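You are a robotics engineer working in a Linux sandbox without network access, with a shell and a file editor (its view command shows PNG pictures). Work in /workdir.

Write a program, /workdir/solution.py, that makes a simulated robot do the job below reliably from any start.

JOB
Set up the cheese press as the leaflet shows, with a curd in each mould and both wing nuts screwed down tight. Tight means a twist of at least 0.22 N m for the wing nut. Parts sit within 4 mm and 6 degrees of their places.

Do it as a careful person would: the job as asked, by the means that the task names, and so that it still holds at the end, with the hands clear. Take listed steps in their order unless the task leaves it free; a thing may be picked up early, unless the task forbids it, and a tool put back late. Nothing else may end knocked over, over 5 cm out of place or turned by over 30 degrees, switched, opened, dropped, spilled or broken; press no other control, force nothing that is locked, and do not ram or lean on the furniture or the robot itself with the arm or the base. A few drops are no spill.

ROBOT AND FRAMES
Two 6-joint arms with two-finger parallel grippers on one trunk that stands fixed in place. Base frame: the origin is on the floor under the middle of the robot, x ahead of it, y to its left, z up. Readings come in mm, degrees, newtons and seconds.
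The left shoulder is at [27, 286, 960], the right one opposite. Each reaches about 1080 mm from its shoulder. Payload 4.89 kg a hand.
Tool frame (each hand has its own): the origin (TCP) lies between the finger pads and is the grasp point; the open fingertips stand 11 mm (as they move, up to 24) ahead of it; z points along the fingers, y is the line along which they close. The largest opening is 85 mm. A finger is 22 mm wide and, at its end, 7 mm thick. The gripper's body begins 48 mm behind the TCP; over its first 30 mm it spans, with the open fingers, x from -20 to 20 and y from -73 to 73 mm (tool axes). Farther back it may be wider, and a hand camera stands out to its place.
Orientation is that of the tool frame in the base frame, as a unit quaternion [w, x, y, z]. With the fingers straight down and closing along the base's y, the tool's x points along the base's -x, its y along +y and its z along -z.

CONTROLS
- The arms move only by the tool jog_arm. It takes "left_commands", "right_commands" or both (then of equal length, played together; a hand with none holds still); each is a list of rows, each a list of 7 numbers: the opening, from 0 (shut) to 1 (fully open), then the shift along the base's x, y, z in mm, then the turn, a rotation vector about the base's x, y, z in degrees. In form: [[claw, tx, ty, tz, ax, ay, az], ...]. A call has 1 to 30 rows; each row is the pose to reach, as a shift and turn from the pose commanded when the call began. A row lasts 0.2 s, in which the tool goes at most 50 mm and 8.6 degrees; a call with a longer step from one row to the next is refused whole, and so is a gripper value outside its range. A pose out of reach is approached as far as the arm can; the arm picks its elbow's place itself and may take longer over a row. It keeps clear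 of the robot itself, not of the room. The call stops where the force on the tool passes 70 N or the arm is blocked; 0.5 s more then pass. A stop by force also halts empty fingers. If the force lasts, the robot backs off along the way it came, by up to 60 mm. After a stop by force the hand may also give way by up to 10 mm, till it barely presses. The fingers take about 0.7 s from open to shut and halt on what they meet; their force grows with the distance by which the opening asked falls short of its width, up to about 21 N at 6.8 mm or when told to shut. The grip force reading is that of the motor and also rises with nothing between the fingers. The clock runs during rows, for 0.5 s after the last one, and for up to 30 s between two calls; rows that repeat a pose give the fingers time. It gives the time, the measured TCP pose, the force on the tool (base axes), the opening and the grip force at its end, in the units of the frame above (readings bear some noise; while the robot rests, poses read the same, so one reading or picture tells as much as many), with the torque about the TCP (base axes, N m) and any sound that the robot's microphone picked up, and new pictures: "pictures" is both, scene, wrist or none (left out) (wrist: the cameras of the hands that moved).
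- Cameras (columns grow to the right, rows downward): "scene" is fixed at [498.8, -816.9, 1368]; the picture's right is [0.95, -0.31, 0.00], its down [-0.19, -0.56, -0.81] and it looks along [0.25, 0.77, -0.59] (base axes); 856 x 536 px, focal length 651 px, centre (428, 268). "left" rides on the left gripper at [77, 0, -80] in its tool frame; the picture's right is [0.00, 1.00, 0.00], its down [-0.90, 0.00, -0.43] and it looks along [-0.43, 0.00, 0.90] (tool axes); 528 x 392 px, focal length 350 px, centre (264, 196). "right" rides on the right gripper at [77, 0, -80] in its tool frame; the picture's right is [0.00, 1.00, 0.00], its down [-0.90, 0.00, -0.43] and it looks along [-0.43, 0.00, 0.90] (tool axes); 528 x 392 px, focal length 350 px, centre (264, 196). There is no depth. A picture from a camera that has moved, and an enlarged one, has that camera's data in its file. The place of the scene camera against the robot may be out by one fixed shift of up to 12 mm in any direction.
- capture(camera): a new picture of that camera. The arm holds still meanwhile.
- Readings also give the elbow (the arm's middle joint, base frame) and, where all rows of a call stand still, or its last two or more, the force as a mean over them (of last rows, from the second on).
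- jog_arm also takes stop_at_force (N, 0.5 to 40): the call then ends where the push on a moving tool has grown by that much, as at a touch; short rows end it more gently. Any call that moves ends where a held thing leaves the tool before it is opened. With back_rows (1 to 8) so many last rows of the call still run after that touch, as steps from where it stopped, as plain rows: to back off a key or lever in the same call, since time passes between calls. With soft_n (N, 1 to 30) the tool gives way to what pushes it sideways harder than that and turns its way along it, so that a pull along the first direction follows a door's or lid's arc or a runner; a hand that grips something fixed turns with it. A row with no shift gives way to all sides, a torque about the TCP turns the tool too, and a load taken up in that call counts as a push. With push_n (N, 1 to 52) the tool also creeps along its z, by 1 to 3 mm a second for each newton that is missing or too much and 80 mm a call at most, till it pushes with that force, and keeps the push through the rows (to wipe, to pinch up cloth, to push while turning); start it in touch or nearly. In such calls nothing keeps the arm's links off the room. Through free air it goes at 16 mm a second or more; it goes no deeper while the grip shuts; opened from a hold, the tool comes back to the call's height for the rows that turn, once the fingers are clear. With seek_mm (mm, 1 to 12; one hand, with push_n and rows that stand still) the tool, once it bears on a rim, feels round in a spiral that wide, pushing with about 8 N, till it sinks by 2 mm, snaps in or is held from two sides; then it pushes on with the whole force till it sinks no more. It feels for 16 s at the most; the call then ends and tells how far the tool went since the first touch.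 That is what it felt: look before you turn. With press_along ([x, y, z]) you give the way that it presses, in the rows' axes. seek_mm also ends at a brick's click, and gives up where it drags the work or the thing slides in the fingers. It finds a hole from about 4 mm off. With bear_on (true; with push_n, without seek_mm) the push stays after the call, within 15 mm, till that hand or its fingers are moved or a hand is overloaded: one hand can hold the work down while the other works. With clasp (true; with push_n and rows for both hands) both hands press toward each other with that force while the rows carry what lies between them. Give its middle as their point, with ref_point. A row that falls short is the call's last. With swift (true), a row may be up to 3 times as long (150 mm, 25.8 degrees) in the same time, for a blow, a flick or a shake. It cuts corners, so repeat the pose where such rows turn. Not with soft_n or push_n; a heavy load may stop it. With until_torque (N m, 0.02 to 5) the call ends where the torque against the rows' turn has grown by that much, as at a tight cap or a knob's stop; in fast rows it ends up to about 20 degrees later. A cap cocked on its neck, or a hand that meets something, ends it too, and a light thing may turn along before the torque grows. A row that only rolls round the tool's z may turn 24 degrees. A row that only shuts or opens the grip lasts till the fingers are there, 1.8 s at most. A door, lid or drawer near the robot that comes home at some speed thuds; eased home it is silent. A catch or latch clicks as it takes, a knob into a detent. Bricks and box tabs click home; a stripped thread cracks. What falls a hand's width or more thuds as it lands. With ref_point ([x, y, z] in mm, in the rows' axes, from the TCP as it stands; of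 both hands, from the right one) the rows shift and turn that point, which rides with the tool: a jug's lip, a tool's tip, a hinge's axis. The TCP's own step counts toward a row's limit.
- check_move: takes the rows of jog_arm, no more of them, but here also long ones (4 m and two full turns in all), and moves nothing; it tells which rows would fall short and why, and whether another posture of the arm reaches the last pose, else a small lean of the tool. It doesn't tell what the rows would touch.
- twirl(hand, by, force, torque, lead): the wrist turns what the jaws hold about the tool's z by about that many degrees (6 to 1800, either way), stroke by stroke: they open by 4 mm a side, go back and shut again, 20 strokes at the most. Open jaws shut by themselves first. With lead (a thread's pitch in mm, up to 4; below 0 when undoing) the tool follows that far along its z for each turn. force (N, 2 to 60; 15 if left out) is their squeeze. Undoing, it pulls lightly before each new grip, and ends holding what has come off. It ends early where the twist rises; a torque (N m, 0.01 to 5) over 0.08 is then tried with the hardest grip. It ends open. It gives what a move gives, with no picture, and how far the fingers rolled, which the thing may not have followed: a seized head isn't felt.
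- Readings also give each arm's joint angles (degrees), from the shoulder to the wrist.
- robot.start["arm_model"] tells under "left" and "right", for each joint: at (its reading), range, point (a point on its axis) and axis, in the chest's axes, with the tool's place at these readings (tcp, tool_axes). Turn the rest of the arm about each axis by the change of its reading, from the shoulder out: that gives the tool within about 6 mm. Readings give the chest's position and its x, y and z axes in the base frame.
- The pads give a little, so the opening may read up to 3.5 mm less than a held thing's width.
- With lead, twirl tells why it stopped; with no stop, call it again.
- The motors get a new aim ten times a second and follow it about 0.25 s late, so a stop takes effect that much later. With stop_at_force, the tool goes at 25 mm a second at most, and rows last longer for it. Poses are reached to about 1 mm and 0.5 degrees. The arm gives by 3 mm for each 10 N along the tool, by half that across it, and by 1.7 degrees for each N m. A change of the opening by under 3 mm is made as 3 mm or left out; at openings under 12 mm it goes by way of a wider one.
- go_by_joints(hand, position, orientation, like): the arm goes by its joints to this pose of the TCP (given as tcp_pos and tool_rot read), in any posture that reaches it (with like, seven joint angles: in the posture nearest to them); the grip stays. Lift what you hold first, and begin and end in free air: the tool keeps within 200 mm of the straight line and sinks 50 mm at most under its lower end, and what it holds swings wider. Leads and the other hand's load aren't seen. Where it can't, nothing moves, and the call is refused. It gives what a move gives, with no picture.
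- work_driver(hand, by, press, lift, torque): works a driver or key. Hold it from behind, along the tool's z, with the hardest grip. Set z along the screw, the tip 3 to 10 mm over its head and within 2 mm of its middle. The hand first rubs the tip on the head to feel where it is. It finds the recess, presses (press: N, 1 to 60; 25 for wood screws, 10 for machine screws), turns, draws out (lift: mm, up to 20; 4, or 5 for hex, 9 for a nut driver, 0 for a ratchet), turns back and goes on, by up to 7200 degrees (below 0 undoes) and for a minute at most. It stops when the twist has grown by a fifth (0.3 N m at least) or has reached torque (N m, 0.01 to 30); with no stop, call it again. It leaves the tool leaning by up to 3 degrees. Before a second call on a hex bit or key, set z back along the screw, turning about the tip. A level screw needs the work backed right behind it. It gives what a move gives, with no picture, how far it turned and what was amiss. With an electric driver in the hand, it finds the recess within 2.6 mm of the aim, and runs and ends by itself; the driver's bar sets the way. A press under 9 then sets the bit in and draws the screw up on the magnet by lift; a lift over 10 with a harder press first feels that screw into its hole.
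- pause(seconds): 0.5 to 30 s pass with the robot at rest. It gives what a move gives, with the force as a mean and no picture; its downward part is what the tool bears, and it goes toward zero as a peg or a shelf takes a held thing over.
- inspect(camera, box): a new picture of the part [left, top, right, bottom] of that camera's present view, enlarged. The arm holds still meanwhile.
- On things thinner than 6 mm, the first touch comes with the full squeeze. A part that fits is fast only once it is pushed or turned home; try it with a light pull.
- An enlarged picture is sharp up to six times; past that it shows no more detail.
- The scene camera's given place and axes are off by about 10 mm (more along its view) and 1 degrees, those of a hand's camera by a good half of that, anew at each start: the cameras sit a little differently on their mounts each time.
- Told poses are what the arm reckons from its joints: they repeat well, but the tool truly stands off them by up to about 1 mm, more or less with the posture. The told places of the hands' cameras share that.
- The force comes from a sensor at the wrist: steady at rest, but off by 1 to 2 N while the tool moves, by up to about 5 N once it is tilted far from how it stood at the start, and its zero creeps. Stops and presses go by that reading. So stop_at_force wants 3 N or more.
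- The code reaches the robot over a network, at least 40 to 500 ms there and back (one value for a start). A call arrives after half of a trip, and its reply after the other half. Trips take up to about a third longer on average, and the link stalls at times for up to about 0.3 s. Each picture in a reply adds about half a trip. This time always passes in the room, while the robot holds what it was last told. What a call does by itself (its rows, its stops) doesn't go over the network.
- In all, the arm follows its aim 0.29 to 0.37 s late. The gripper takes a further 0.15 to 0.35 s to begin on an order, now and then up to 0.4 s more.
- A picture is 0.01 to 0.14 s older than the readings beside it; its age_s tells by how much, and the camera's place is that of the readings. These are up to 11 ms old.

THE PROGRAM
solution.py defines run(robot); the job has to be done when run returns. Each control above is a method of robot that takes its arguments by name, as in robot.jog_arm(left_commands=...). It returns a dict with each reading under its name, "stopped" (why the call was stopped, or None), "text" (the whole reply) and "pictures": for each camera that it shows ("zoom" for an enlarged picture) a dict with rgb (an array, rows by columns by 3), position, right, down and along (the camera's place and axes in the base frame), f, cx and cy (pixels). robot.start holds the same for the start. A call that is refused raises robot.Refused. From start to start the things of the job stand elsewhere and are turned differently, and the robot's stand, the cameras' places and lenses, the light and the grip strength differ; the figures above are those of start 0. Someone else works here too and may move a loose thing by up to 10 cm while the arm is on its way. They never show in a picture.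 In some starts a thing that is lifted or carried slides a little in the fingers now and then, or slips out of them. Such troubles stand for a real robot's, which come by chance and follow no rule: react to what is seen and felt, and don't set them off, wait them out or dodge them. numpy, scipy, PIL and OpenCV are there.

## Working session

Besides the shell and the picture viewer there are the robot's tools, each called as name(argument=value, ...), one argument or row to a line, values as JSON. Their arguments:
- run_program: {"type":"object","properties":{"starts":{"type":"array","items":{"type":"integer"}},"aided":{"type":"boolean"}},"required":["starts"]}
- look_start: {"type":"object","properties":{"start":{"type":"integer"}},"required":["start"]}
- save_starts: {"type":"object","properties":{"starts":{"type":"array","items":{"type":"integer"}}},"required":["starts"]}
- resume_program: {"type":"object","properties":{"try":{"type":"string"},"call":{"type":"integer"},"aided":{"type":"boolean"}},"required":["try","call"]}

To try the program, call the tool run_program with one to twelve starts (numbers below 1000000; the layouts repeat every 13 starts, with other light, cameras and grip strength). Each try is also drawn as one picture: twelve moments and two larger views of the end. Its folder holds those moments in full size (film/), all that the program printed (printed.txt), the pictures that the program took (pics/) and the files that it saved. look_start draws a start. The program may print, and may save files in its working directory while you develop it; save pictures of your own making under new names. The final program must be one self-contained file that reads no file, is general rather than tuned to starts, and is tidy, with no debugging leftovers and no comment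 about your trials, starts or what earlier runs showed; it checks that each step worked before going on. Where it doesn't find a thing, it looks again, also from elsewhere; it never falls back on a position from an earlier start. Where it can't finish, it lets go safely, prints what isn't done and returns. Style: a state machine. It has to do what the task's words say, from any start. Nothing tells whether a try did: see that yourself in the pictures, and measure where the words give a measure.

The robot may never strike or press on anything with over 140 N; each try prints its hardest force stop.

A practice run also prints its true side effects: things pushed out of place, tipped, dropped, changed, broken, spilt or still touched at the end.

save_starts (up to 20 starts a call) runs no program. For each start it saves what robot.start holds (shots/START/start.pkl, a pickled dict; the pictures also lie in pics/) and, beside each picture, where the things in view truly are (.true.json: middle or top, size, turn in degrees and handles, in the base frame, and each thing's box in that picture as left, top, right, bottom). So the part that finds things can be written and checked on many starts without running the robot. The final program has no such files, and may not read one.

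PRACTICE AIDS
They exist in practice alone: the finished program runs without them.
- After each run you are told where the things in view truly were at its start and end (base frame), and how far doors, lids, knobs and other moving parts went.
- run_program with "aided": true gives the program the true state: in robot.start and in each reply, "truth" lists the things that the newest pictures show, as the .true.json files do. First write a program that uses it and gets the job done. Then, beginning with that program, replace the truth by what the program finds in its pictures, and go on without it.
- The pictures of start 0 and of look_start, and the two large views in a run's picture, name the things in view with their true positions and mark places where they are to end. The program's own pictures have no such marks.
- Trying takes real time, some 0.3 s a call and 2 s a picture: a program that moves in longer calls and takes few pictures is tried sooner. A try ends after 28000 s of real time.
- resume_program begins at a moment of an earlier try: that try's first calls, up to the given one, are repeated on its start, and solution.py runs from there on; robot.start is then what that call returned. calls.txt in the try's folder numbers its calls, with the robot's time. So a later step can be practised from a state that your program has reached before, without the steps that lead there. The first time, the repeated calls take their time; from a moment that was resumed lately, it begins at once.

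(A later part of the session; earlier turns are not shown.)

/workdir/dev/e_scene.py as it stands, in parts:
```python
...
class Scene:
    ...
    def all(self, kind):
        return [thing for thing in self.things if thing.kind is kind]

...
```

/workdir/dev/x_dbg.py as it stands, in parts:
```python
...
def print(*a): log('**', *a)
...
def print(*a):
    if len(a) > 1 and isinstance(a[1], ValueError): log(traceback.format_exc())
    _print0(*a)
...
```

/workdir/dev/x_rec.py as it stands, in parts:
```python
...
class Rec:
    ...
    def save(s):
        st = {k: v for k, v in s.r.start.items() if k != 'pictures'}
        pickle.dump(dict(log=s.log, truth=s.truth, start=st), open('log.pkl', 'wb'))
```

run_program(
  starts=[70,71,72,73,74,75,76,77,78,79],
  aided=false,
)

```text
start 70: the program ran to its end; ended at 1474 s after 686 calls; force stops 0; side effects: none; picture: runs/039_start70/film.png
truly, at the start (base frame, mm): cheese press base middle [731.0, -3.0, 839.0], turned -8.0 degrees; whey pan middle [927.0, 149.0, 750.0], turned -63.0 degrees; cheese mould middle [585.0, 177.0, 755.0], turned -89.0 degrees; fresh curd middle [720.0, 155.0, 766.0], turned -90.0 degrees; press follower middle [792.0, 169.0, 761.0], turned 159.0 degrees; press spring middle [735.0, -160.0, 757.0], turned -54.0 degrees; cheese mould middle [686.0, 305.0, 771.0], turned -177.0 degrees; fresh curd middle [720.0, 235.0, 766.0], turned -90.0 degrees; press follower middle [829.0, 404.0, 749.0], turned -143.0 degrees; press spring middle [672.0, -200.0, 757.0], turned -76.0 degrees; wooden press bar middle [815.0, -265.0, 758.0], turned -90.0 degrees; red top bar middle [895.0, -265.0, 757.0], turned -90.0 degrees; wing nut middle [955.0, -184.0, 740.0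], turned -176.0 degrees; wing nut middle [743.0, -226.0, 751.0], turned -49.0 degrees; blue work board middle [795.0, -10.0, 740.0], turned -90.0 degrees
truly, at the end (base frame, mm): cheese press base middle [716.0, -10.0, 839.0], turned -90.0 degrees; whey pan middle [716.0, -11.0, 778.0], turned -90.0 degrees; cheese mould middle [717.0, 21.0, 803.0], turned -137.0 degrees; press follower middle [716.0, -42.0, 841.0], turned -96.0 degrees; press spring middle [717.0, 79.0, 889.0], turned -162.0 degrees; cheese mould middle [716.0, -42.0, 803.0], turned -57.0 degrees; press follower middle [717.0, 21.0, 841.0], turned -158.0 degrees; press spring middle [716.0, -99.0, 889.0], turned -119.0 degrees; wooden press bar middle [717.0, -9.0, 867.0], turned 90.0 degrees; red top bar middle [717.0, -11.0, 910.0], turned 90.0 degrees; wing nut middle [716.0, 80.0, 928.0], turned 91.0 degrees; wing nut middle [717.0, -100.0, 928.0], turned -76.0 degrees
Trouble: the base doesn't show in the fingers
Trouble: the base doesn't show in the fingers
Trouble: the base doesn't show in the fingers
The press is set up and both wing nuts are tight.

start 71: the program ran to its end; ended at 1850 s after 881 calls; force stops 0; side effects: none; picture: runs/039_start71/film.png
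truly, at the start (base frame, mm): cheese press base middle [807.0, -90.0, 839.0], turned 2.0 degrees; whey pan middle [1001.0, 90.0, 748.0], turned 89.0 degrees; cheese mould middle [856.0, 148.0, 771.0], turned 178.0 degrees; fresh curd middle [828.0, 77.0, 766.0], turned 92.0 degrees; press follower middle [828.0, 221.0, 761.0], turned -62.0 degrees; press spring middle [734.0, -375.0, 757.0], turned 45.0 degrees; cheese mould middle [637.0, 243.0, 755.0], turned 87.0 degrees; fresh curd middle [648.0, 80.0, 751.0], turned 91.0 degrees; press follower middle [912.0, 309.0, 761.0], turned -169.0 degrees; press spring middle [807.0, -276.0, 757.0], turned 82.0 degrees; wooden press bar middle [865.0, -315.0, 758.0], turned -90.0 degrees; red top bar middle [945.0, -315.0, 757.0], turned -90.0 degrees; wing nut middle [994.0, -288.0, 751.0], turned 32.0 degrees; wing nut middle [790.0, -400.0, 751.0], turned 23.0 degrees; blue work board middle [845.0, -60.0, 740.0], turned -90.0 degrees
truly, at the end (base frame, mm): cheese press base middle [760.0, -101.0, 839.0], turned -87.0 degrees; whey pan middle [759.0, -101.0, 778.0], turned 93.0 degrees; cheese mould middle [760.0, -132.0, 803.0], turned -179.0 degrees; press follower middle [760.0, -133.0, 841.0], turned -90.0 degrees; press spring middle [756.0, -11.0, 889.0], turned 139.0 degrees; cheese mould middle [757.0, -69.0, 803.0], turned 76.0 degrees; press follower middle [757.0, -69.0, 841.0], turned 63.0 degrees; press spring middle [764.0, -189.0, 889.0], turned -117.0 degrees; wooden press bar middle [760.0, -101.0, 867.0], turned -87.0 degrees; red top bar middle [760.0, -100.0, 910.0], turned 93.0 degrees; wing nut middle [764.0, -191.0, 928.0], turned -152.0 degrees; wing nut middle [755.0, -11.0, 928.0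], turned -6.0 degrees
Trouble: the left hand did not arrive (stopped in row 12 (left hand): the held thing left the tool; the commanded pose is now the measured one)
Trouble: the left hand did not arrive (stopped in row 17 (left hand): the held thing left the tool; the commanded pose is now the measured one)
Trouble: the right hand did not arrive (stopped in row 8 (right hand): the held thing left the tool; the commanded pose is now the measured one)
Trouble: the right hand did not arrive (stopped in row 5 (right hand): the held thing left the tool; the commanded pose is now the measured one)
The fingers did not get the wing nut.
The wing nut is not where it was.
The fingers did not get the wing nut.
The press is set up and both wing nuts are tight.

start 72: the program ran to its end; ended at 1495 s after 654 calls; force stops 0; side effects: none; picture: runs/039_start72/film.png
truly, at the start (base frame, mm): cheese press base middle [850.0, -13.0, 839.0], turned -90.0 degrees; whey pan middle [868.0, 401.0, 738.0], turned -173.0 degrees; cheese mould middle [841.0, 159.0, 771.0], turned -102.0 degrees; fresh curd middle [776.0, 153.0, 766.0], turned -90.0 degrees; press follower middle [732.0, 82.0, 761.0], turned -70.0 degrees; press spring middle [997.0, -162.0, 757.0], turned -19.0 degrees; cheese mould middle [852.0, 288.0, 771.0], turned 154.0 degrees; fresh curd middle [654.0, 188.0, 751.0], turned 90.0 degrees; press follower middle [934.0, 236.0, 761.0], turned -114.0 degrees; press spring middle [780.0, -169.0, 757.0], turned 123.0 degrees; wooden press bar middle [869.0, -268.0, 758.0], turned -90.0 degrees; red top bar middle [949.0, -268.0, 757.0], turned -90.0 degrees; wing nut middle [726.0, -197.0, 751.0], turned 117.0 degrees; wing nut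 middle [721.0, -304.0, 751.0], turned -108.0 degrees; blue work board middle [850.0, -13.0, 740.0], turned -90.0 degrees
truly, at the end (base frame, mm): cheese press base middle [832.0, -32.0, 839.0], turned -62.0 degrees; whey pan middle [832.0, -32.0, 778.0], turned -61.0 degrees; cheese mould middle [848.0, -58.0, 803.0], turned 1.0 degrees; press spring middle [790.0, 46.0, 889.0], turned -52.0 degrees; cheese mould middle [817.0, -2.0, 803.0], turned 152.0 degrees; press follower middle [817.0, -2.0, 841.0], turned -85.0 degrees; press spring middle [875.0, -109.0, 889.0], turned 88.0 degrees; wooden press bar middle [832.0, -32.0, 867.0], turned 118.0 degrees; red top bar middle [833.0, -31.0, 910.0], turned 118.0 degrees; wing nut middle [875.0, -111.0, 927.0], turned 130.0 degrees; wing nut middle [789.0, 47.0, 928.0], turned 179.0 degrees
The fingers did not get the wing nut.
The wing nut is not where it was.
The press is set up and both wing nuts are tight.

start 73: the program ran to its end; ended at 1724 s after 735 calls; force stops 0; side effects: none; picture: runs/039_start73/film.png
truly, at the start (base frame, mm): cheese press base middle [821.0, -1.0, 839.0], turned 3.0 degrees; whey pan middle [900.0, 202.0, 750.0], turned -90.0 degrees; cheese mould middle [651.0, 40.0, 771.0], turned -136.0 degrees; fresh curd middle [785.0, 131.0, 766.0], turned 92.0 degrees; press follower middle [733.0, 341.0, 761.0], turned -124.0 degrees; press spring middle [967.0, -324.0, 740.0], turned -89.0 degrees; cheese mould middle [671.0, 129.0, 771.0], turned 53.0 degrees; fresh curd middle [655.0, 215.0, 766.0], turned -43.0 degrees; press follower middle [912.0, 318.0, 761.0], turned 151.0 degrees; press spring middle [762.0, -293.0, 757.0], turned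 -55.0 degrees; wooden press bar middle [812.0, -272.0, 758.0], turned -90.0 degrees; red top bar middle [892.0, -272.0, 757.0], turned -90.0 degrees; wing nut middle [684.0, -348.0, 751.0], turned -31.0 degrees; wing nut middle [670.0, -272.0, 751.0], turned -82.0 degrees; blue work board middle [794.0, -17.0, 740.0], turned -90.0 degrees
truly, at the end (base frame, mm): cheese press base middle [747.0, -79.0, 839.0], turned 59.0 degrees; whey pan middle [748.0, -79.0, 778.0], turned -121.0 degrees; cheese mould middle [732.0, -106.0, 803.0], turned 88.0 degrees; press follower middle [731.0, -106.0, 841.0], turned -80.0 degrees; press spring middle [700.0, -155.0, 889.0], turned 119.0 degrees; cheese mould middle [765.0, -52.0, 803.0], turned -83.0 degrees; press follower middle [765.0, -52.0, 841.0], turned 60.0 degrees; wooden press bar middle [746.0, -79.0, 867.0], turned -121.0 degrees; red top bar middle [747.0, -79.0, 910.0], turned 60.0 degrees; wing nut middle [701.0, -156.0, 928.0], turned -164.0 degrees; wing nut middle [793.0, -1.0, 927.0], turned 127.0 degrees
Trouble: the left hand did not arrive (stopped in row 6 (left hand): the held thing left the tool; the commanded pose is now the measured one)
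The curd is not where it was.
Trouble: the right hand did not arrive (stopped in row 27 (right hand): the held thing left the tool; the commanded pose is now the measured one)
The press is set up and both wing nuts are tight.

start 74: the program ran to its end; ended at 1561 s after 739 calls; force stops 0; side effects: none; picture: runs/039_start74/film.png
truly, at the start (base frame, mm): cheese press base middle [824.0, -40.0, 839.0], turned -6.0 degrees; whey pan middle [937.0, 263.0, 750.0], turned 118.0 degrees; cheese mould middle [657.0, 251.0, 771.0], turned 97.0 degrees; fresh curd middle [757.0, 79.0, 766.0], turned -17.0 degrees; press follower middle [800.0, 142.0, 761.0], turned 0.0 degrees; press spring middle [943.0, -215.0, 757.0], turned 80.0 degrees; cheese mould middle [739.0, 269.0, 771.0], turned -141.0 degrees; fresh curd middle [595.0, 55.0, 751.0], turned -87.0 degrees; press follower middle [820.0, 270.0, 761.0], turned -78.0 degrees; press spring middle [976.0, -377.0, 740.0], turned -94.0 degrees; wooden press bar middle [815.0, -315.0, 758.0], turned -90.0 degrees; red top bar middle [895.0, -315.0, 757.0], turned -90.0 degrees; wing nut middle [752.0, -352.0, 751.0], turned 92.0 degrees; wing nut middle [762.0, -294.0, 751.0], turned 106.0 degrees; blue work board middle [795.0, -60.0, 740.0], turned -90.0 degrees
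truly, at the end (base frame, mm): cheese press base middle [720.0, -109.0, 839.0], turned 88.0 degrees; whey pan middle [720.0, -109.0, 778.0], turned 87.0 degrees; cheese mould middle [718.0, -141.0, 803.0], turned 125.0 degrees; press follower middle [719.0, -140.0, 841.0], turned 13.0 degrees; press spring middle [724.0, -21.0, 889.0], turned -28.0 degrees; cheese mould middle [722.0, -77.0, 803.0], turned 21.0 degrees; press follower middle [722.0, -77.0, 841.0], turned -171.0 degrees; press spring middle [716.0, -198.0, 889.0], turned -34.0 degrees; wooden press bar middle [720.0, -109.0, 867.0], turned 88.0 degrees; red top bar middle [720.0, -110.0, 910.0], turned -93.0 degrees; wing nut middle [716.0, -199.0, 927.0], turned -113.0 degrees; wing nut middle [723.0, -19.0, 928.0], turned -109.0 degrees
The wing nut stuck 10.7 mm over its seat.
The wing nut stuck 11.8 mm over its seat.
The press is set up and both wing nuts are tight.

start 75: the program ran to its end; ended at 1691 s after 672 calls; force stops 0; side effects: none; picture: runs/039_start75/film.png
truly, at the start (base frame, mm): cheese press base middle [827.0, 36.0, 839.0], turned 19.0 degrees; whey pan middle [908.0, 425.0, 748.0], turned 92.0 degrees; cheese mould middle [737.0, 380.0, 771.0], turned -94.0 degrees; fresh curd middle [799.0, 203.0, 766.0], turned 124.0 degrees; press follower middle [705.0, 308.0, 761.0], turned 86.0 degrees; press spring middle [818.0, -268.0, 757.0], turned 151.0 degrees; cheese mould middle [717.0, 209.0, 771.0], turned -109.0 degrees; fresh curd middle [801.0, 276.0, 766.0], turned -145.0 degrees; press follower middle [986.0, 423.0, 756.0], turned 98.0 degrees; press spring middle [908.0, -290.0, 757.0], turned 180.0 degrees; wooden press bar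 middle [865.0, -215.0, 758.0], turned -90.0 degrees; red top bar middle [945.0, -215.0, 757.0], turned -90.0 degrees; wing nut middle [726.0, -209.0, 751.0], turned 121.0 degrees; wing nut middle [740.0, -296.0, 751.0], turned 56.0 degrees
truly, at the end (base frame, mm): cheese press base middle [745.0, -21.0, 839.0], turned -89.0 degrees; whey pan middle [745.0, -21.0, 778.0], turned 91.0 degrees; cheese mould middle [744.0, 11.0, 803.0], turned 27.0 degrees; press follower middle [745.0, -52.0, 841.0], turned -18.0 degrees; press spring middle [742.0, 68.0, 889.0], turned -164.0 degrees; cheese mould middle [745.0, -53.0, 803.0], turned 28.0 degrees; press follower middle [744.0, 11.0, 841.0], turned 83.0 degrees; press spring middle [748.0, -109.0, 889.0], turned 77.0 degrees; wooden press bar middle [745.0, -21.0, 867.0], turned 91.0 degrees; red top bar middle [745.0, -21.0, 910.0], turned 92.0 degrees; wing nut middle [743.0, 69.0, 927.0], turned -142.0 degrees; wing nut middle [747.0, -110.0, 928.0], turned -92.0 degrees
The wing nut is not where it was.
The wing nut is not where it was.
The press is set up and both wing nuts are tight.

start 76: the program ran to its end; ended at 1403 s after 635 calls; force stops 0; side effects: none; picture: runs/039_start76/film.png
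truly, at the start (base frame, mm): cheese press base middle [792.0, -68.0, 839.0], turned -90.0 degrees; whey pan middle [915.0, 84.0, 750.0], turned 75.0 degrees; cheese mould middle [648.0, 150.0, 771.0], turned -173.0 degrees; fresh curd middle [692.0, 37.0, 766.0], turned 94.0 degrees; press follower middle [688.0, 263.0, 761.0], turned -163.0 degrees; press spring middle [768.0, -259.0, 757.0], turned -37.0 degrees; cheese mould middle [766.0, 248.0, 771.0], turned 130.0 degrees; fresh curd middle [677.0, -37.0, 766.0], turned -142.0 degrees; press follower middle [858.0, 344.0, 749.0], turned 89.0 degrees; press spring middle [714.0, -399.0, 757.0], turned -90.0 degrees; wooden press bar middle [813.0, -323.0, 758.0], turned -90.0 degrees; red top bar middle [893.0, -322.0, 757.0], turned -90.0 degrees; wing nut middle [958.0, -293.0, 739.0], turned 162.0 degrees; wing nut middle [711.0, -347.0, 751.0], turned -64.0 degrees; blue work board middle [792.0, -68.0, 740.0], turned -90.0 degrees
truly, at the end (base frame, mm): cheese press base middle [793.0, -68.0, 839.0], turned -90.0 degrees; whey pan middle [793.0, -68.0, 778.0], turned 90.0 degrees; cheese mould middle [793.0, -100.0, 803.0], turned 82.0 degrees; press follower middle [792.0, -99.0, 841.0], turned -112.0 degrees; cheese mould middle [792.0, -36.0, 803.0], turned 45.0 degrees; press follower middle [791.0, -36.0, 841.0], turned 45.0 degrees; press spring middle [794.0, -157.0, 889.0], turned 113.0 degrees; wooden press bar middle [794.0, -69.0, 867.0], turned 90.0 degrees; red top bar middle [794.0, -68.0, 910.0], turned -90.0 degrees; wing nut middle [793.0, -158.0, 928.0], turned 165.0 degrees; wing nut middle [792.0, 22.0, 928.0], turned -103.0 degrees
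Trouble: the left hand did not arrive (stopped in row 6 (left hand): the held thing left the tool; the commanded pose is now the measured one)
The press is set up and both wing nuts are tight.

start 77: the program ran to its end; ended at 1841 s after 872 calls; force stops 0; side effects: none; picture: runs/039_start77/film.png
truly, at the start (base frame, mm): cheese press base middle [812.0, -106.0, 839.0], turned 178.0 degrees; whey pan middle [920.0, 83.0, 750.0], turned 92.0 degrees; cheese mould middle [633.0, 198.0, 755.0], turned 94.0 degrees; fresh curd middle [834.0, 47.0, 766.0], turned 27.0 degrees; press follower middle [699.0, 39.0, 761.0], turned -162.0 degrees; press spring middle [817.0, -285.0, 757.0], turned 96.0 degrees; cheese mould middle [821.0, 215.0, 771.0], turned -51.0 degrees; fresh curd middle [811.0, 339.0, 751.0], turned 2.0 degrees; press follower middle [950.0, 263.0, 761.0], turned 81.0 degrees; press spring middle [747.0, -328.0, 757.0], turned -120.0 degrees; wooden press bar middle [875.0, -333.0, 758.0], turned -88.0 degrees; red top bar middle [955.0, -331.0, 757.0], turned -88.0 degrees; wing nut middle [807.0, -329.0, 751.0], turned -177.0 degrees; wing nut middle [800.0, -371.0, 751.0], turned 38.0 degrees; blue work board middle [848.0, -78.0, 740.0], turned -88.0 degrees
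truly, at the end (base frame, mm): cheese press base middle [752.0, -128.0, 839.0], turned -89.0 degrees; whey pan middle [752.0, -128.0, 778.0], turned 91.0 degrees; cheese mould middle [752.0, -96.0, 803.0], turned 135.0 degrees; fresh curd middle [751.0, -159.0, 798.0], turned -120.0 degrees; press follower middle [753.0, -159.0, 841.0], turned -130.0 degrees; press spring middle [753.0, -40.0, 889.0], turned -25.0 degrees; cheese mould middle [752.0, -159.0, 803.0], turned 6.0 degrees; press follower middle [752.0, -95.0, 841.0], turned -90.0 degrees; press spring middle [753.0, -217.0, 889.0], turned -44.0 degrees; wooden press bar middle [753.0, -128.0, 867.0], turned 90.0 degrees; red top bar middle [754.0, -127.0, 910.0], turned 91.0 degrees; wing nut middle [751.0, -38.0, 928.0], turned -67.0 degrees; wing nut middle [753.0, -218.0, 928.0], turned -95.0 degrees
Trouble: the left hand did not arrive (stopped in row 7 (left hand): the held thing left the tool; the commanded pose is now the measured one)
Trouble: the left hand did not arrive (stopped in row 6 (left hand): the held thing left the tool; the commanded pose is now the measured one)
The mould is not where it was.
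Trouble: the left hand did not arrive (stopped in row 13 (left hand): the held thing left the tool; the commanded pose is now the measured one)
Trouble: the right hand did not arrive (stopped in row 4 (right hand): the held thing left the tool; the commanded pose is now the measured one)
The wing nut is not where it was.
Trouble: the right hand did not arrive (stopped in row 9 (right hand): the held thing left the tool; the commanded pose is now the measured one)
The press is set up and both wing nuts are tight.

start 78: the program ran to its end; ended at 1367 s after 636 calls; force stops 0; side effects: none; picture: runs/039_start78/film.png
truly, at the start (base frame, mm): cheese press base middle [823.0, -83.0, 839.0], turned -164.0 degrees; whey pan middle [896.0, 125.0, 750.0], turned -88.0 degrees; cheese mould middle [696.0, 168.0, 771.0], turned 144.0 degrees; fresh curd middle [703.0, 61.0, 766.0], turned 173.0 degrees; press follower middle [780.0, 248.0, 761.0], turned 16.0 degrees; press spring middle [702.0, -288.0, 757.0], turned 72.0 degrees; cheese mould middle [806.0, 131.0, 771.0], turned 131.0 degrees; fresh curd middle [710.0, 252.0, 766.0], turned 100.0 degrees; press follower middle [906.0, 273.0, 761.0], turned 161.0 degrees; press spring middle [950.0, -280.0, 757.0], turned 129.0 degrees; wooden press bar middle [826.0, -352.0, 758.0], turned -88.0 degrees; red top bar middle [906.0, -349.0, 757.0], turned -88.0 degrees; wing nut middle [690.0, -407.0, 751.0], turned 97.0 degrees; wing nut middle [753.0, -380.0, 751.0], turned -142.0 degrees; blue work board middle [798.0, -98.0, 740.0], turned -88.0 degrees
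truly, at the end (base frame, mm): cheese press base middle [751.0, -106.0, 839.0], turned 62.0 degrees; whey pan middle [750.0, -106.0, 778.0], turned -118.0 degrees; cheese mould middle [764.0, -79.0, 803.0], turned 0.0 degrees; press follower middle [735.0, -134.0, 841.0], turned -162.0 degrees; cheese mould middle [736.0, -135.0, 803.0], turned 28.0 degrees; press follower middle [764.0, -79.0, 841.0], turned 118.0 degrees; press spring middle [709.0, -184.0, 889.0], turned -78.0 degrees; wooden press bar middle [750.0, -105.0, 867.0], turned 62.0 degrees; red top bar middle [750.0, -106.0, 910.0], turned -118.0 degrees; wing nut middle [709.0, -185.0, 928.0], turned 31.0 degrees; wing nut middle [793.0, -26.0, 928.0], turned -99.0 degrees
Trouble: the right hand did not arrive (stopped in row 5 (right hand): the held thing left the tool; the commanded pose is now the measured one)
Trouble: the right hand did not arrive (stopped in row 7 (right hand): the held thing left the tool; the commanded pose is now the measured one)
The press is set up and both wing nuts are tight.

start 79: the program ran to its end; ended at 1656 s after 703 calls; force stops 0; side effects: none; picture: runs/039_start79/film.png
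truly, at the start (base frame, mm): cheese press base middle [867.0, -133.0, 839.0], turned -16.0 degrees; whey pan middle [1022.0, 151.0, 750.0], turned -59.0 degrees; cheese mould middle [886.0, 104.0, 771.0], turned -88.0 degrees; fresh curd middle [821.0, 5.0, 766.0], turned 28.0 degrees; press follower middle [756.0, 178.0, 761.0], turned 179.0 degrees; press spring middle [868.0, -441.0, 757.0], turned 79.0 degrees; cheese mould middle [793.0, 279.0, 766.0], turned 109.0 degrees; fresh curd middle [870.0, 225.0, 766.0], turned -71.0 degrees; press follower middle [962.0, 279.0, 755.0], turned 89.0 degrees; press spring middle [774.0, -291.0, 757.0], turned -128.0 degrees; wooden press bar middle [915.0, -365.0, 758.0], turned -90.0 degrees; red top bar middle [995.0, -365.0, 757.0], turned -90.0 degrees; wing nut middle [782.0, -416.0, 751.0], turned -118.0 degrees; wing nut middle [815.0, -329.0, 751.0], turned -85.0 degrees
truly, at the end (base frame, mm): cheese press base middle [782.0, -77.0, 839.0], turned 92.0 degrees; whey pan middle [782.0, -77.0, 778.0], turned -88.0 degrees; cheese mould middle [785.0, -108.0, 803.0], turned -161.0 degrees; press follower middle [785.0, -108.0, 841.0], turned -74.0 degrees; press spring middle [784.0, -166.0, 889.0], turned -10.0 degrees; cheese mould middle [781.0, -46.0, 803.0], turned -25.0 degrees; press follower middle [781.0, -46.0, 841.0], turned 59.0 degrees; press spring middle [778.0, 11.0, 889.0], turned -122.0 degrees; wooden press bar middle [781.0, -77.0, 867.0], turned -88.0 degrees; red top bar middle [781.0, -77.0, 910.0], turned 92.0 degrees; wing nut middle [785.0, -167.0, 928.0], turned 82.0 degrees; wing nut middle [779.0, 13.0, 927.0], turned 171.0 degrees
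The pan is not where it was.
Trouble: the left hand did not arrive (stopped in row 16 (left hand): the held thing left the tool; the commanded pose is now the measured one)
Trouble: the right hand did not arrive (stopped in row 11 (right hand): the held thing left the tool; the commanded pose is now the measured one)
The press is set up and both wing nuts are tight.
```

```bash
cd /workdir/dev; cat > t18.py <<'E'
import glob,os,sys
from PIL import Image, ImageDraw
tiles=[]
for run in sorted(glob.glob('/workdir/runs/%s_*'%sys.argv[1])):
    L=[l.split() for l in open(run+'/calls.txt')]; L=[l for l in L if l and l[0].isdigit()]
    shots=[(int(l[0]),float(l[1]),l[-1]) for l in L if l[-1] in('capture','inspect')]
    files=[f for f in sorted(glob.glob(run+'/pics/*.png'),key=lambda f:int(os.path.basename(f).split('_')[0])) if not os.path.basename(f).startswith('000')]
    for k in range(17,len(shots)-10):
        if shots[k][2]=='inspect' and all(s[2]=='capture' for s in shots[k+1:k+10]):
            im=Image.open(files[k]).convert('RGB'); im.thumbnail((300,260)); t=Image.new('RGB',(300,260)); t.paste(im); ImageDraw.Draw(t).text((3,3),'%s call %d t%.0f next %d'%(run[-2:],shots[k][0],shots[k][1],shots[k+1][0]),fill=(255,0,255)); tiles.append(t)
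W=Image.new('RGB',(1800,260*((len(tiles)+5)//6)))
for k,t in enumerate(tiles): W.paste(t,(k%6*300,k//6*260))
W.save('/tmp/m.png')
E
python3 t18.py 039; cd ../runs; for r in 029 032 034 037; do echo $r $(cat ${r}_*/log.txt | grep -c 'stop:.*left the tool') of $(ls -d ${r}_* | wc -l); done
```

```text
029 10 of 12
032 4 of 6
034 3 of 10
037 9 of 10
```

View /tmp/m.png

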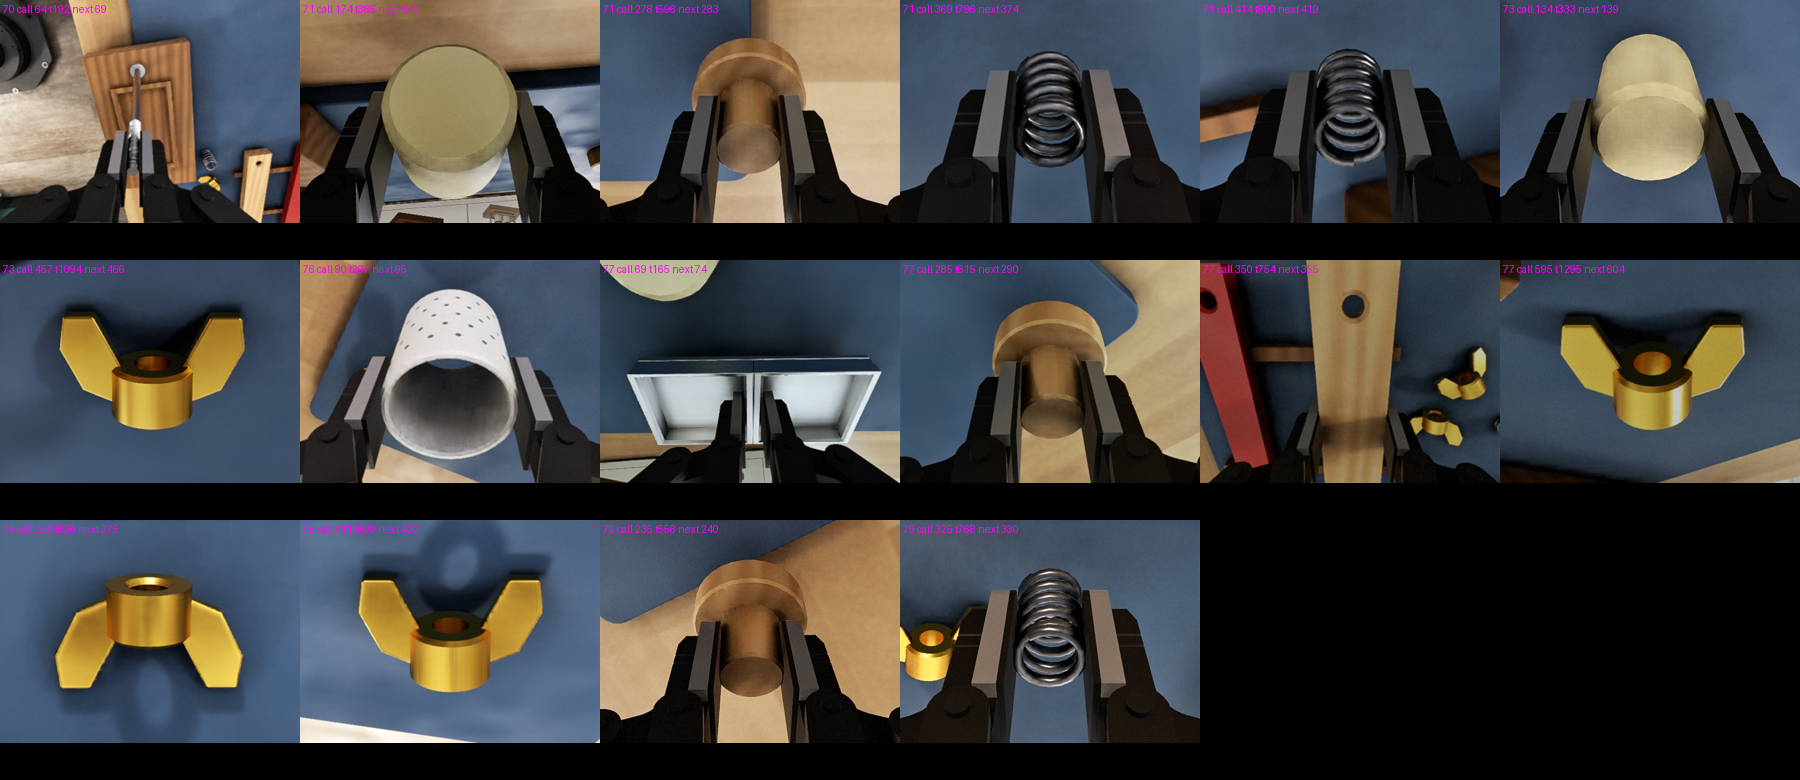

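```bash
cd /workdir; md5sum solution.py dev/bak39/solution.py; wc -l solution.py; ls runs | tail -12; python3 -c "
from PIL import Image
import glob
fs=sorted(glob.glob('runs/039_start7*/film.png'))
print(fs, Image.open(fs[0]).size)
W=Image.new('RGB',(640*3,400*4),'white')
for i,f in enumerate(fs):
    W.paste(Image.open(f).convert('RGB').crop((0,600,640,1000)),((i%3)*640,(i//3)*400))
W.save('dev/end039.png')
"; for d in runs/039_start7*; do echo == $d; ls $d; cat $d/printed.txt | tail -25; done
```

```text
77413f97128df4cc1c002d9c041d68a7  solution.py
77413f97128df4cc1c002d9c041d68a7  dev/bak39/solution.py
2485 solution.py
037_start69
038_start60
039_start70
039_start71
039_start72
039_start73
039_start74
039_start75
039_start76
039_start77
039_start78
039_start79
['runs/039_start70/film.png', 'runs/039_start71/film.png', 'runs/039_start72/film.png', 'runs/039_start73/film.png', 'runs/039_start74/film.png', 'runs/039_start75/film.png', 'runs/039_start76/film.png', 'runs/039_start77/film.png', 'runs/039_start78/film.png', 'runs/039_start79/film.png'] (1280, 1000)
== runs/039_start70
calls.txt
film
film.png
pics
printed.txt
solution.py
Trouble: the base doesn't show in the fingers
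Trouble: the base doesn't show in the fingers
Trouble: the base doesn't show in the fingers
The press is set up and both wing nuts are tight.
== runs/039_start71
calls.txt
film
film.png
pics
printed.txt
solution.py
Trouble: the left hand did not arrive (stopped in row 12 (left hand): the held thing left the tool; the commanded pose is now the measured one)
Trouble: the left hand did not arrive (stopped in row 17 (left hand): the held thing left the tool; the commanded pose is now the measured one)
Trouble: the right hand did not arrive (stopped in row 8 (right hand): the held thing left the tool; the commanded pose is now the measured one)
Trouble: the right hand did not arrive (stopped in row 5 (right hand): the held thing left the tool; the commanded pose is now the measured one)
The fingers did not get the wing nut.
The wing nut is not where it was.
The fingers did not get the wing nut.
The press is set up and both wing nuts are tight.
== runs/039_start72
calls.txt
film
film.png
pics
printed.txt
solution.py
The fingers did not get the wing nut.
The wing nut is not where it was.
The press is set up and both wing nuts are tight.
== runs/039_start73
calls.txt
film
film.png
pics
printed.txt
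solution.py
Trouble: the left hand did not arrive (stopped in row 6 (left hand): the held thing left the tool; the commanded pose is now the measured one)
The curd is not where it was.
Trouble: the right hand did not arrive (stopped in row 27 (right hand): the held thing left the tool; the commanded pose is now the measured one)
The press is set up and both wing nuts are tight.
== runs/039_start74
calls.txt
film
film.png
pics
printed.txt
solution.py
The wing nut stuck 10.7 mm over its seat.
The wing nut stuck 11.8 mm over its seat.
The press is set up and both wing nuts are tight.
== runs/039_start75
calls.txt
film
film.png
pics
printed.txt
solution.py
The wing nut is not where it was.
The wing nut is not where it was.
The press is set up and both wing nuts are tight.
== runs/039_start76
calls.txt
film
film.png
pics
printed.txt
solution.py
Trouble: the left hand did not arrive (stopped in row 6 (left hand): the held thing left the tool; the commanded pose is now the measured one)
The press is set up and both wing nuts are tight.
== runs/039_start77
calls.txt
film
film.png
pics
printed.txt
solution.py
Trouble: the left hand did not arrive (stopped in row 7 (left hand): the held thing left the tool; the commanded pose is now the measured one)
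Trouble: the left hand did not arrive (stopped in row 6 (left hand): the held thing left the tool; the commanded pose is now the measured one)
The mould is not where it was.
Trouble: the left hand did not arrive (stopped in row 13 (left hand): the held thing left the tool; the commanded pose is now the measured one)
Trouble: the right hand did not arrive (stopped in row 4 (right hand): the held thing left the tool; the commanded pose is now the measured one)
The wing nut is not where it was.
Trouble: the right hand did not arrive (stopped in row 9 (right hand): the held thing left the tool; the commanded pose is now the measured one)
The press is set up and both wing nuts are tight.
== runs/039_start78
calls.txt
film
film.png
pics
printed.txt
solution.py
Trouble: the right hand did not arrive (stopped in row 5 (right hand): the held thing left the tool; the commanded pose is now the measured one)
Trouble: the right hand did not arrive (stopped in row 7 (right hand): the held thing left the tool; the commanded pose is now the measured one)
The press is set up and both wing nuts are tight.
== runs/039_start79
calls.txt
film
film.png
pics
printed.txt
solution.py
The pan is not where it was.
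Trouble: the left hand did not arrive (stopped in row 16 (left hand): the held thing left the tool; the commanded pose is now the measured one)
Trouble: the right hand did not arrive (stopped in row 11 (right hand): the held thing left the tool; the commanded pose is now the measured one)
The press is set up and both wing nuts are tight.
```

View /workdir/dev/end039.png

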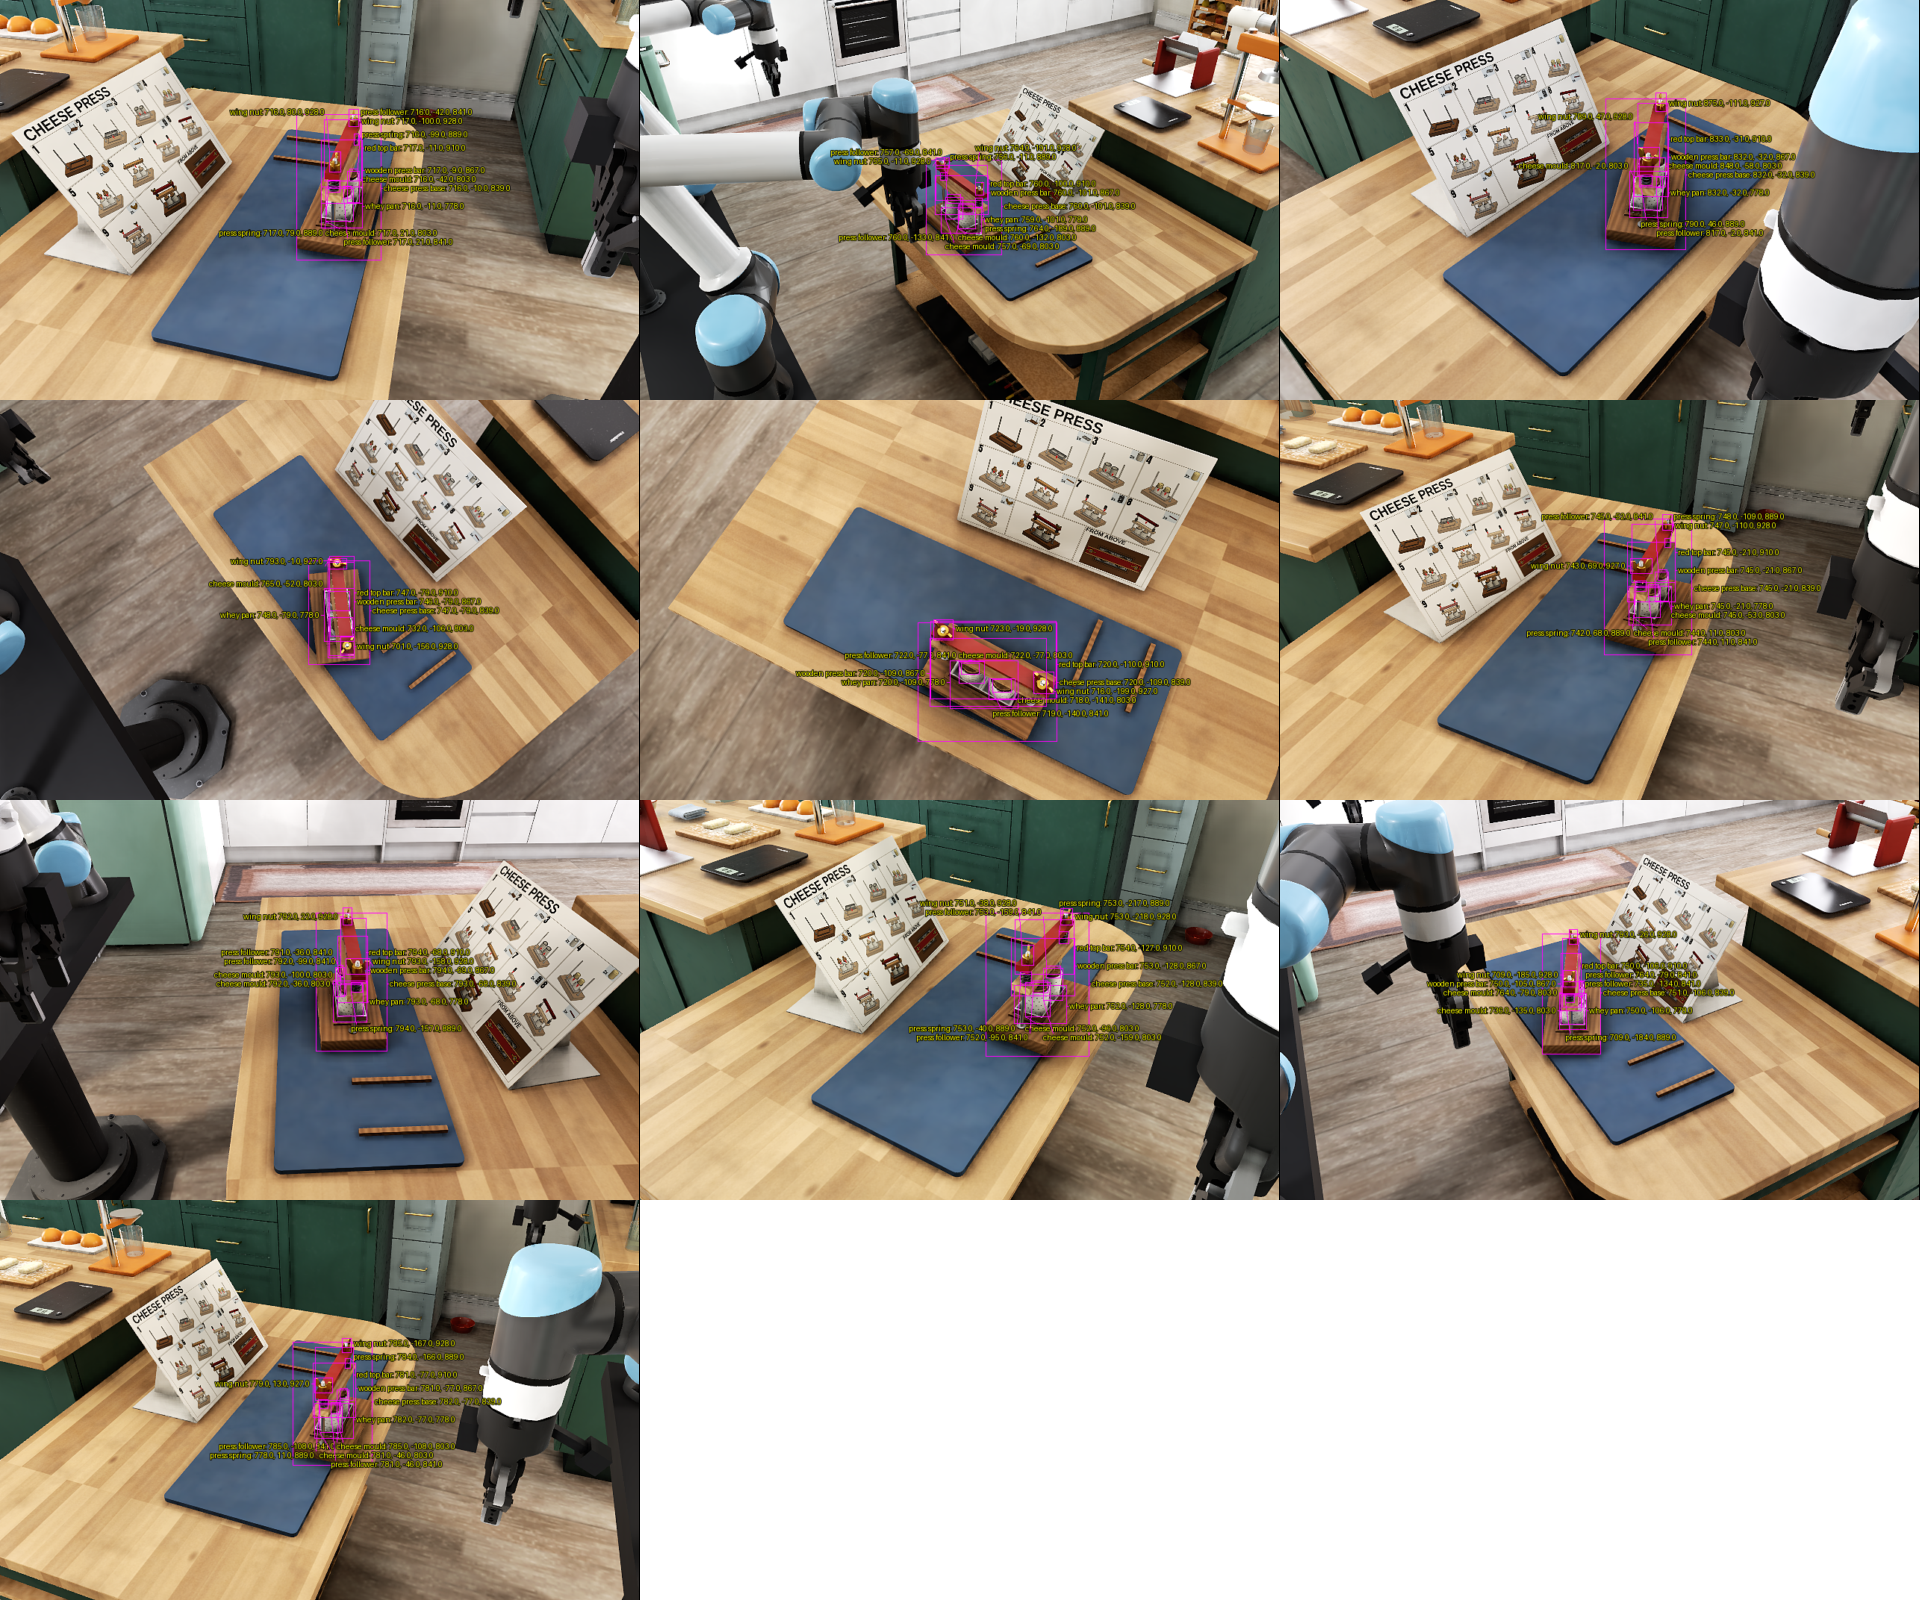

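```bash
cd /workdir; md5sum solution.py runs/039_start7*/solution.py | awk '{print $1}' | sort | uniq -c; grep -nE "^import|^from|open\(|pickle|truth|imwrite|\.save\(|np\.load|debug|TODO|trial|start [0-9]" solution.py; python3 -m py_compile solution.py && echo compiles; grep -c "the held thing left" runs/039_start7*/printed.txt; sed -n 1,40p solution.py; tail -60 solution.py
```

```text
     11 77413f97128df4cc1c002d9c041d68a7
9:import cv2
10:import numpy as np
11:from scipy import ndimage
12:from scipy.spatial import ConvexHull
13:from scipy.spatial.transform import Rotation
compiles
runs/039_start70/printed.txt:0
runs/039_start71/printed.txt:4
runs/039_start72/printed.txt:0
runs/039_start73/printed.txt:2
runs/039_start74/printed.txt:0
runs/039_start75/printed.txt:0
runs/039_start76/printed.txt:1
runs/039_start77/printed.txt:5
runs/039_start78/printed.txt:2
runs/039_start79/printed.txt:2
"""Sets up the cheese press: pan, moulds, curds, followers, wooden bar, springs, red bar and wing nuts.

The hand cameras find every thing by fitting the edges of its model to their pictures. A part is taken by a grasp that
is planned round its neighbours, stood up first if it lies, measured again in the fingers, lowered into its seat by
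feel, and checked there. At last one hand holds the base down while the other screws the wing nuts tight. The class Job
is the state machine that does all this.
"""

import cv2
import numpy as np
from scipy import ndimage
from scipy.spatial import ConvexHull
from scipy.spatial.transform import Rotation

# ---------------------------------------------------------------- geometry
# Lengths are mm and angles degrees. A pose is a 4 x 4 matrix.

X, Y, Z = np.eye(3)
DOWN = np.diag([-1.0, 1.0, -1.0])


def unit(v):
    v = np.asarray(v, float)
    return v / np.maximum(np.linalg.norm(v, axis=-1, keepdims=True), 1e-9)


def grid(*axes):
    return np.stack(np.meshgrid(*axes, indexing="ij"), -1).reshape(-1, len(axes)).astype(float)


def turn(vector):
    """Rotation matrix (or matrices) of a rotation vector."""
    return Rotation.from_rotvec(np.array(vector, float), degrees=True).as_matrix()


def turn_vector(matrix):
    return Rotation.from_matrix(matrix).as_rotvec(degrees=True)


def pose(rotation=np.eye(3), position=(0, 0, 0)):
        ahead = nut.place[2, 3] < min(bar_top + 0.8, other.thing.place[2, 3] - 0.3) and not other.tight
        if seat.tight or ahead or self.strokes > MOST_STROKES:
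            arm.move(shifted(arm.tool, 30 * Z))
            return self.choose_nut
        return self.wind_back

    def wind_back(self):
        """Turns the open hand back for the next stroke."""
        arm = self.worker
        arm.roll(arm.wrist_roll(self.fork()) - arm.wrist_roll(), 23)
        if not self.look_at_nut((0.2, 0.2, 0.15), 1):
            return self.doubt_nut
        if arm.miss(self.fork()) > 2:
            arm.move(self.fork())
        return self.turn_nut

    # -------------------------------------------------------------- states: mishaps and the end

    def recover(self):
        """Gets the hand free, puts down what it still holds, and has everything looked over."""
        arm = self.arm
        self.mishaps += 1
        self.release_base()
        if not self.scene or not self.scene.all(BASE):
            for arm in self.arms:
                arm.move(arm.home, 45)
            return self.survey
        if self.grasp and self.grasp.holds:
            if self.mishaps < 3:
                arm.move(shifted(arm.tool, 10 * Z), 5)
                return self.set_aside
            self.lower_and_let_go()
        elif self.grasp:
            self.let_go()
            if self.seat and apart(self.thing.place, self.goal(self.seat)[0]) < 25:
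                self.thing.place = shifted(self.thing.place, self.goal(self.seat)[0][:3, 3] - self.thing.place[:3, 3])
                return self.check_fitted
        elif arm.tool[2, 3] < self.scene.table + 260:
            arm.set_fingers(max(arm.width, arm.asked, WING_OPENING * (self.strokes > 0)))
            arm.move(backed(arm.tool, BACK_OFF))
        self.last_seen = self.thing
        return self.review

    def finish(self):
        """Leaves the hands empty and clear."""
        self.release_base()
        if self.grasp:
            self.lower_and_let_go()
        for arm in sorted(self.arms, key=lambda arm: arm is not self.arm) if self.scene else ():
            self.park(arm)
        return self.report

    def report(self):
        undone = [f"a {seat.kind.name} is not fitted" for seat in self.seats if not seat.thing]
        undone += ["a wing nut is not tight" for seat in self.seats if seat.kind is NUT and not seat.tight]
        print("Not done: " + "; ".join(undone) + "." if undone else "The press is set up and both wing nuts are tight.")


def run(robot):
    Job(robot).run()
```

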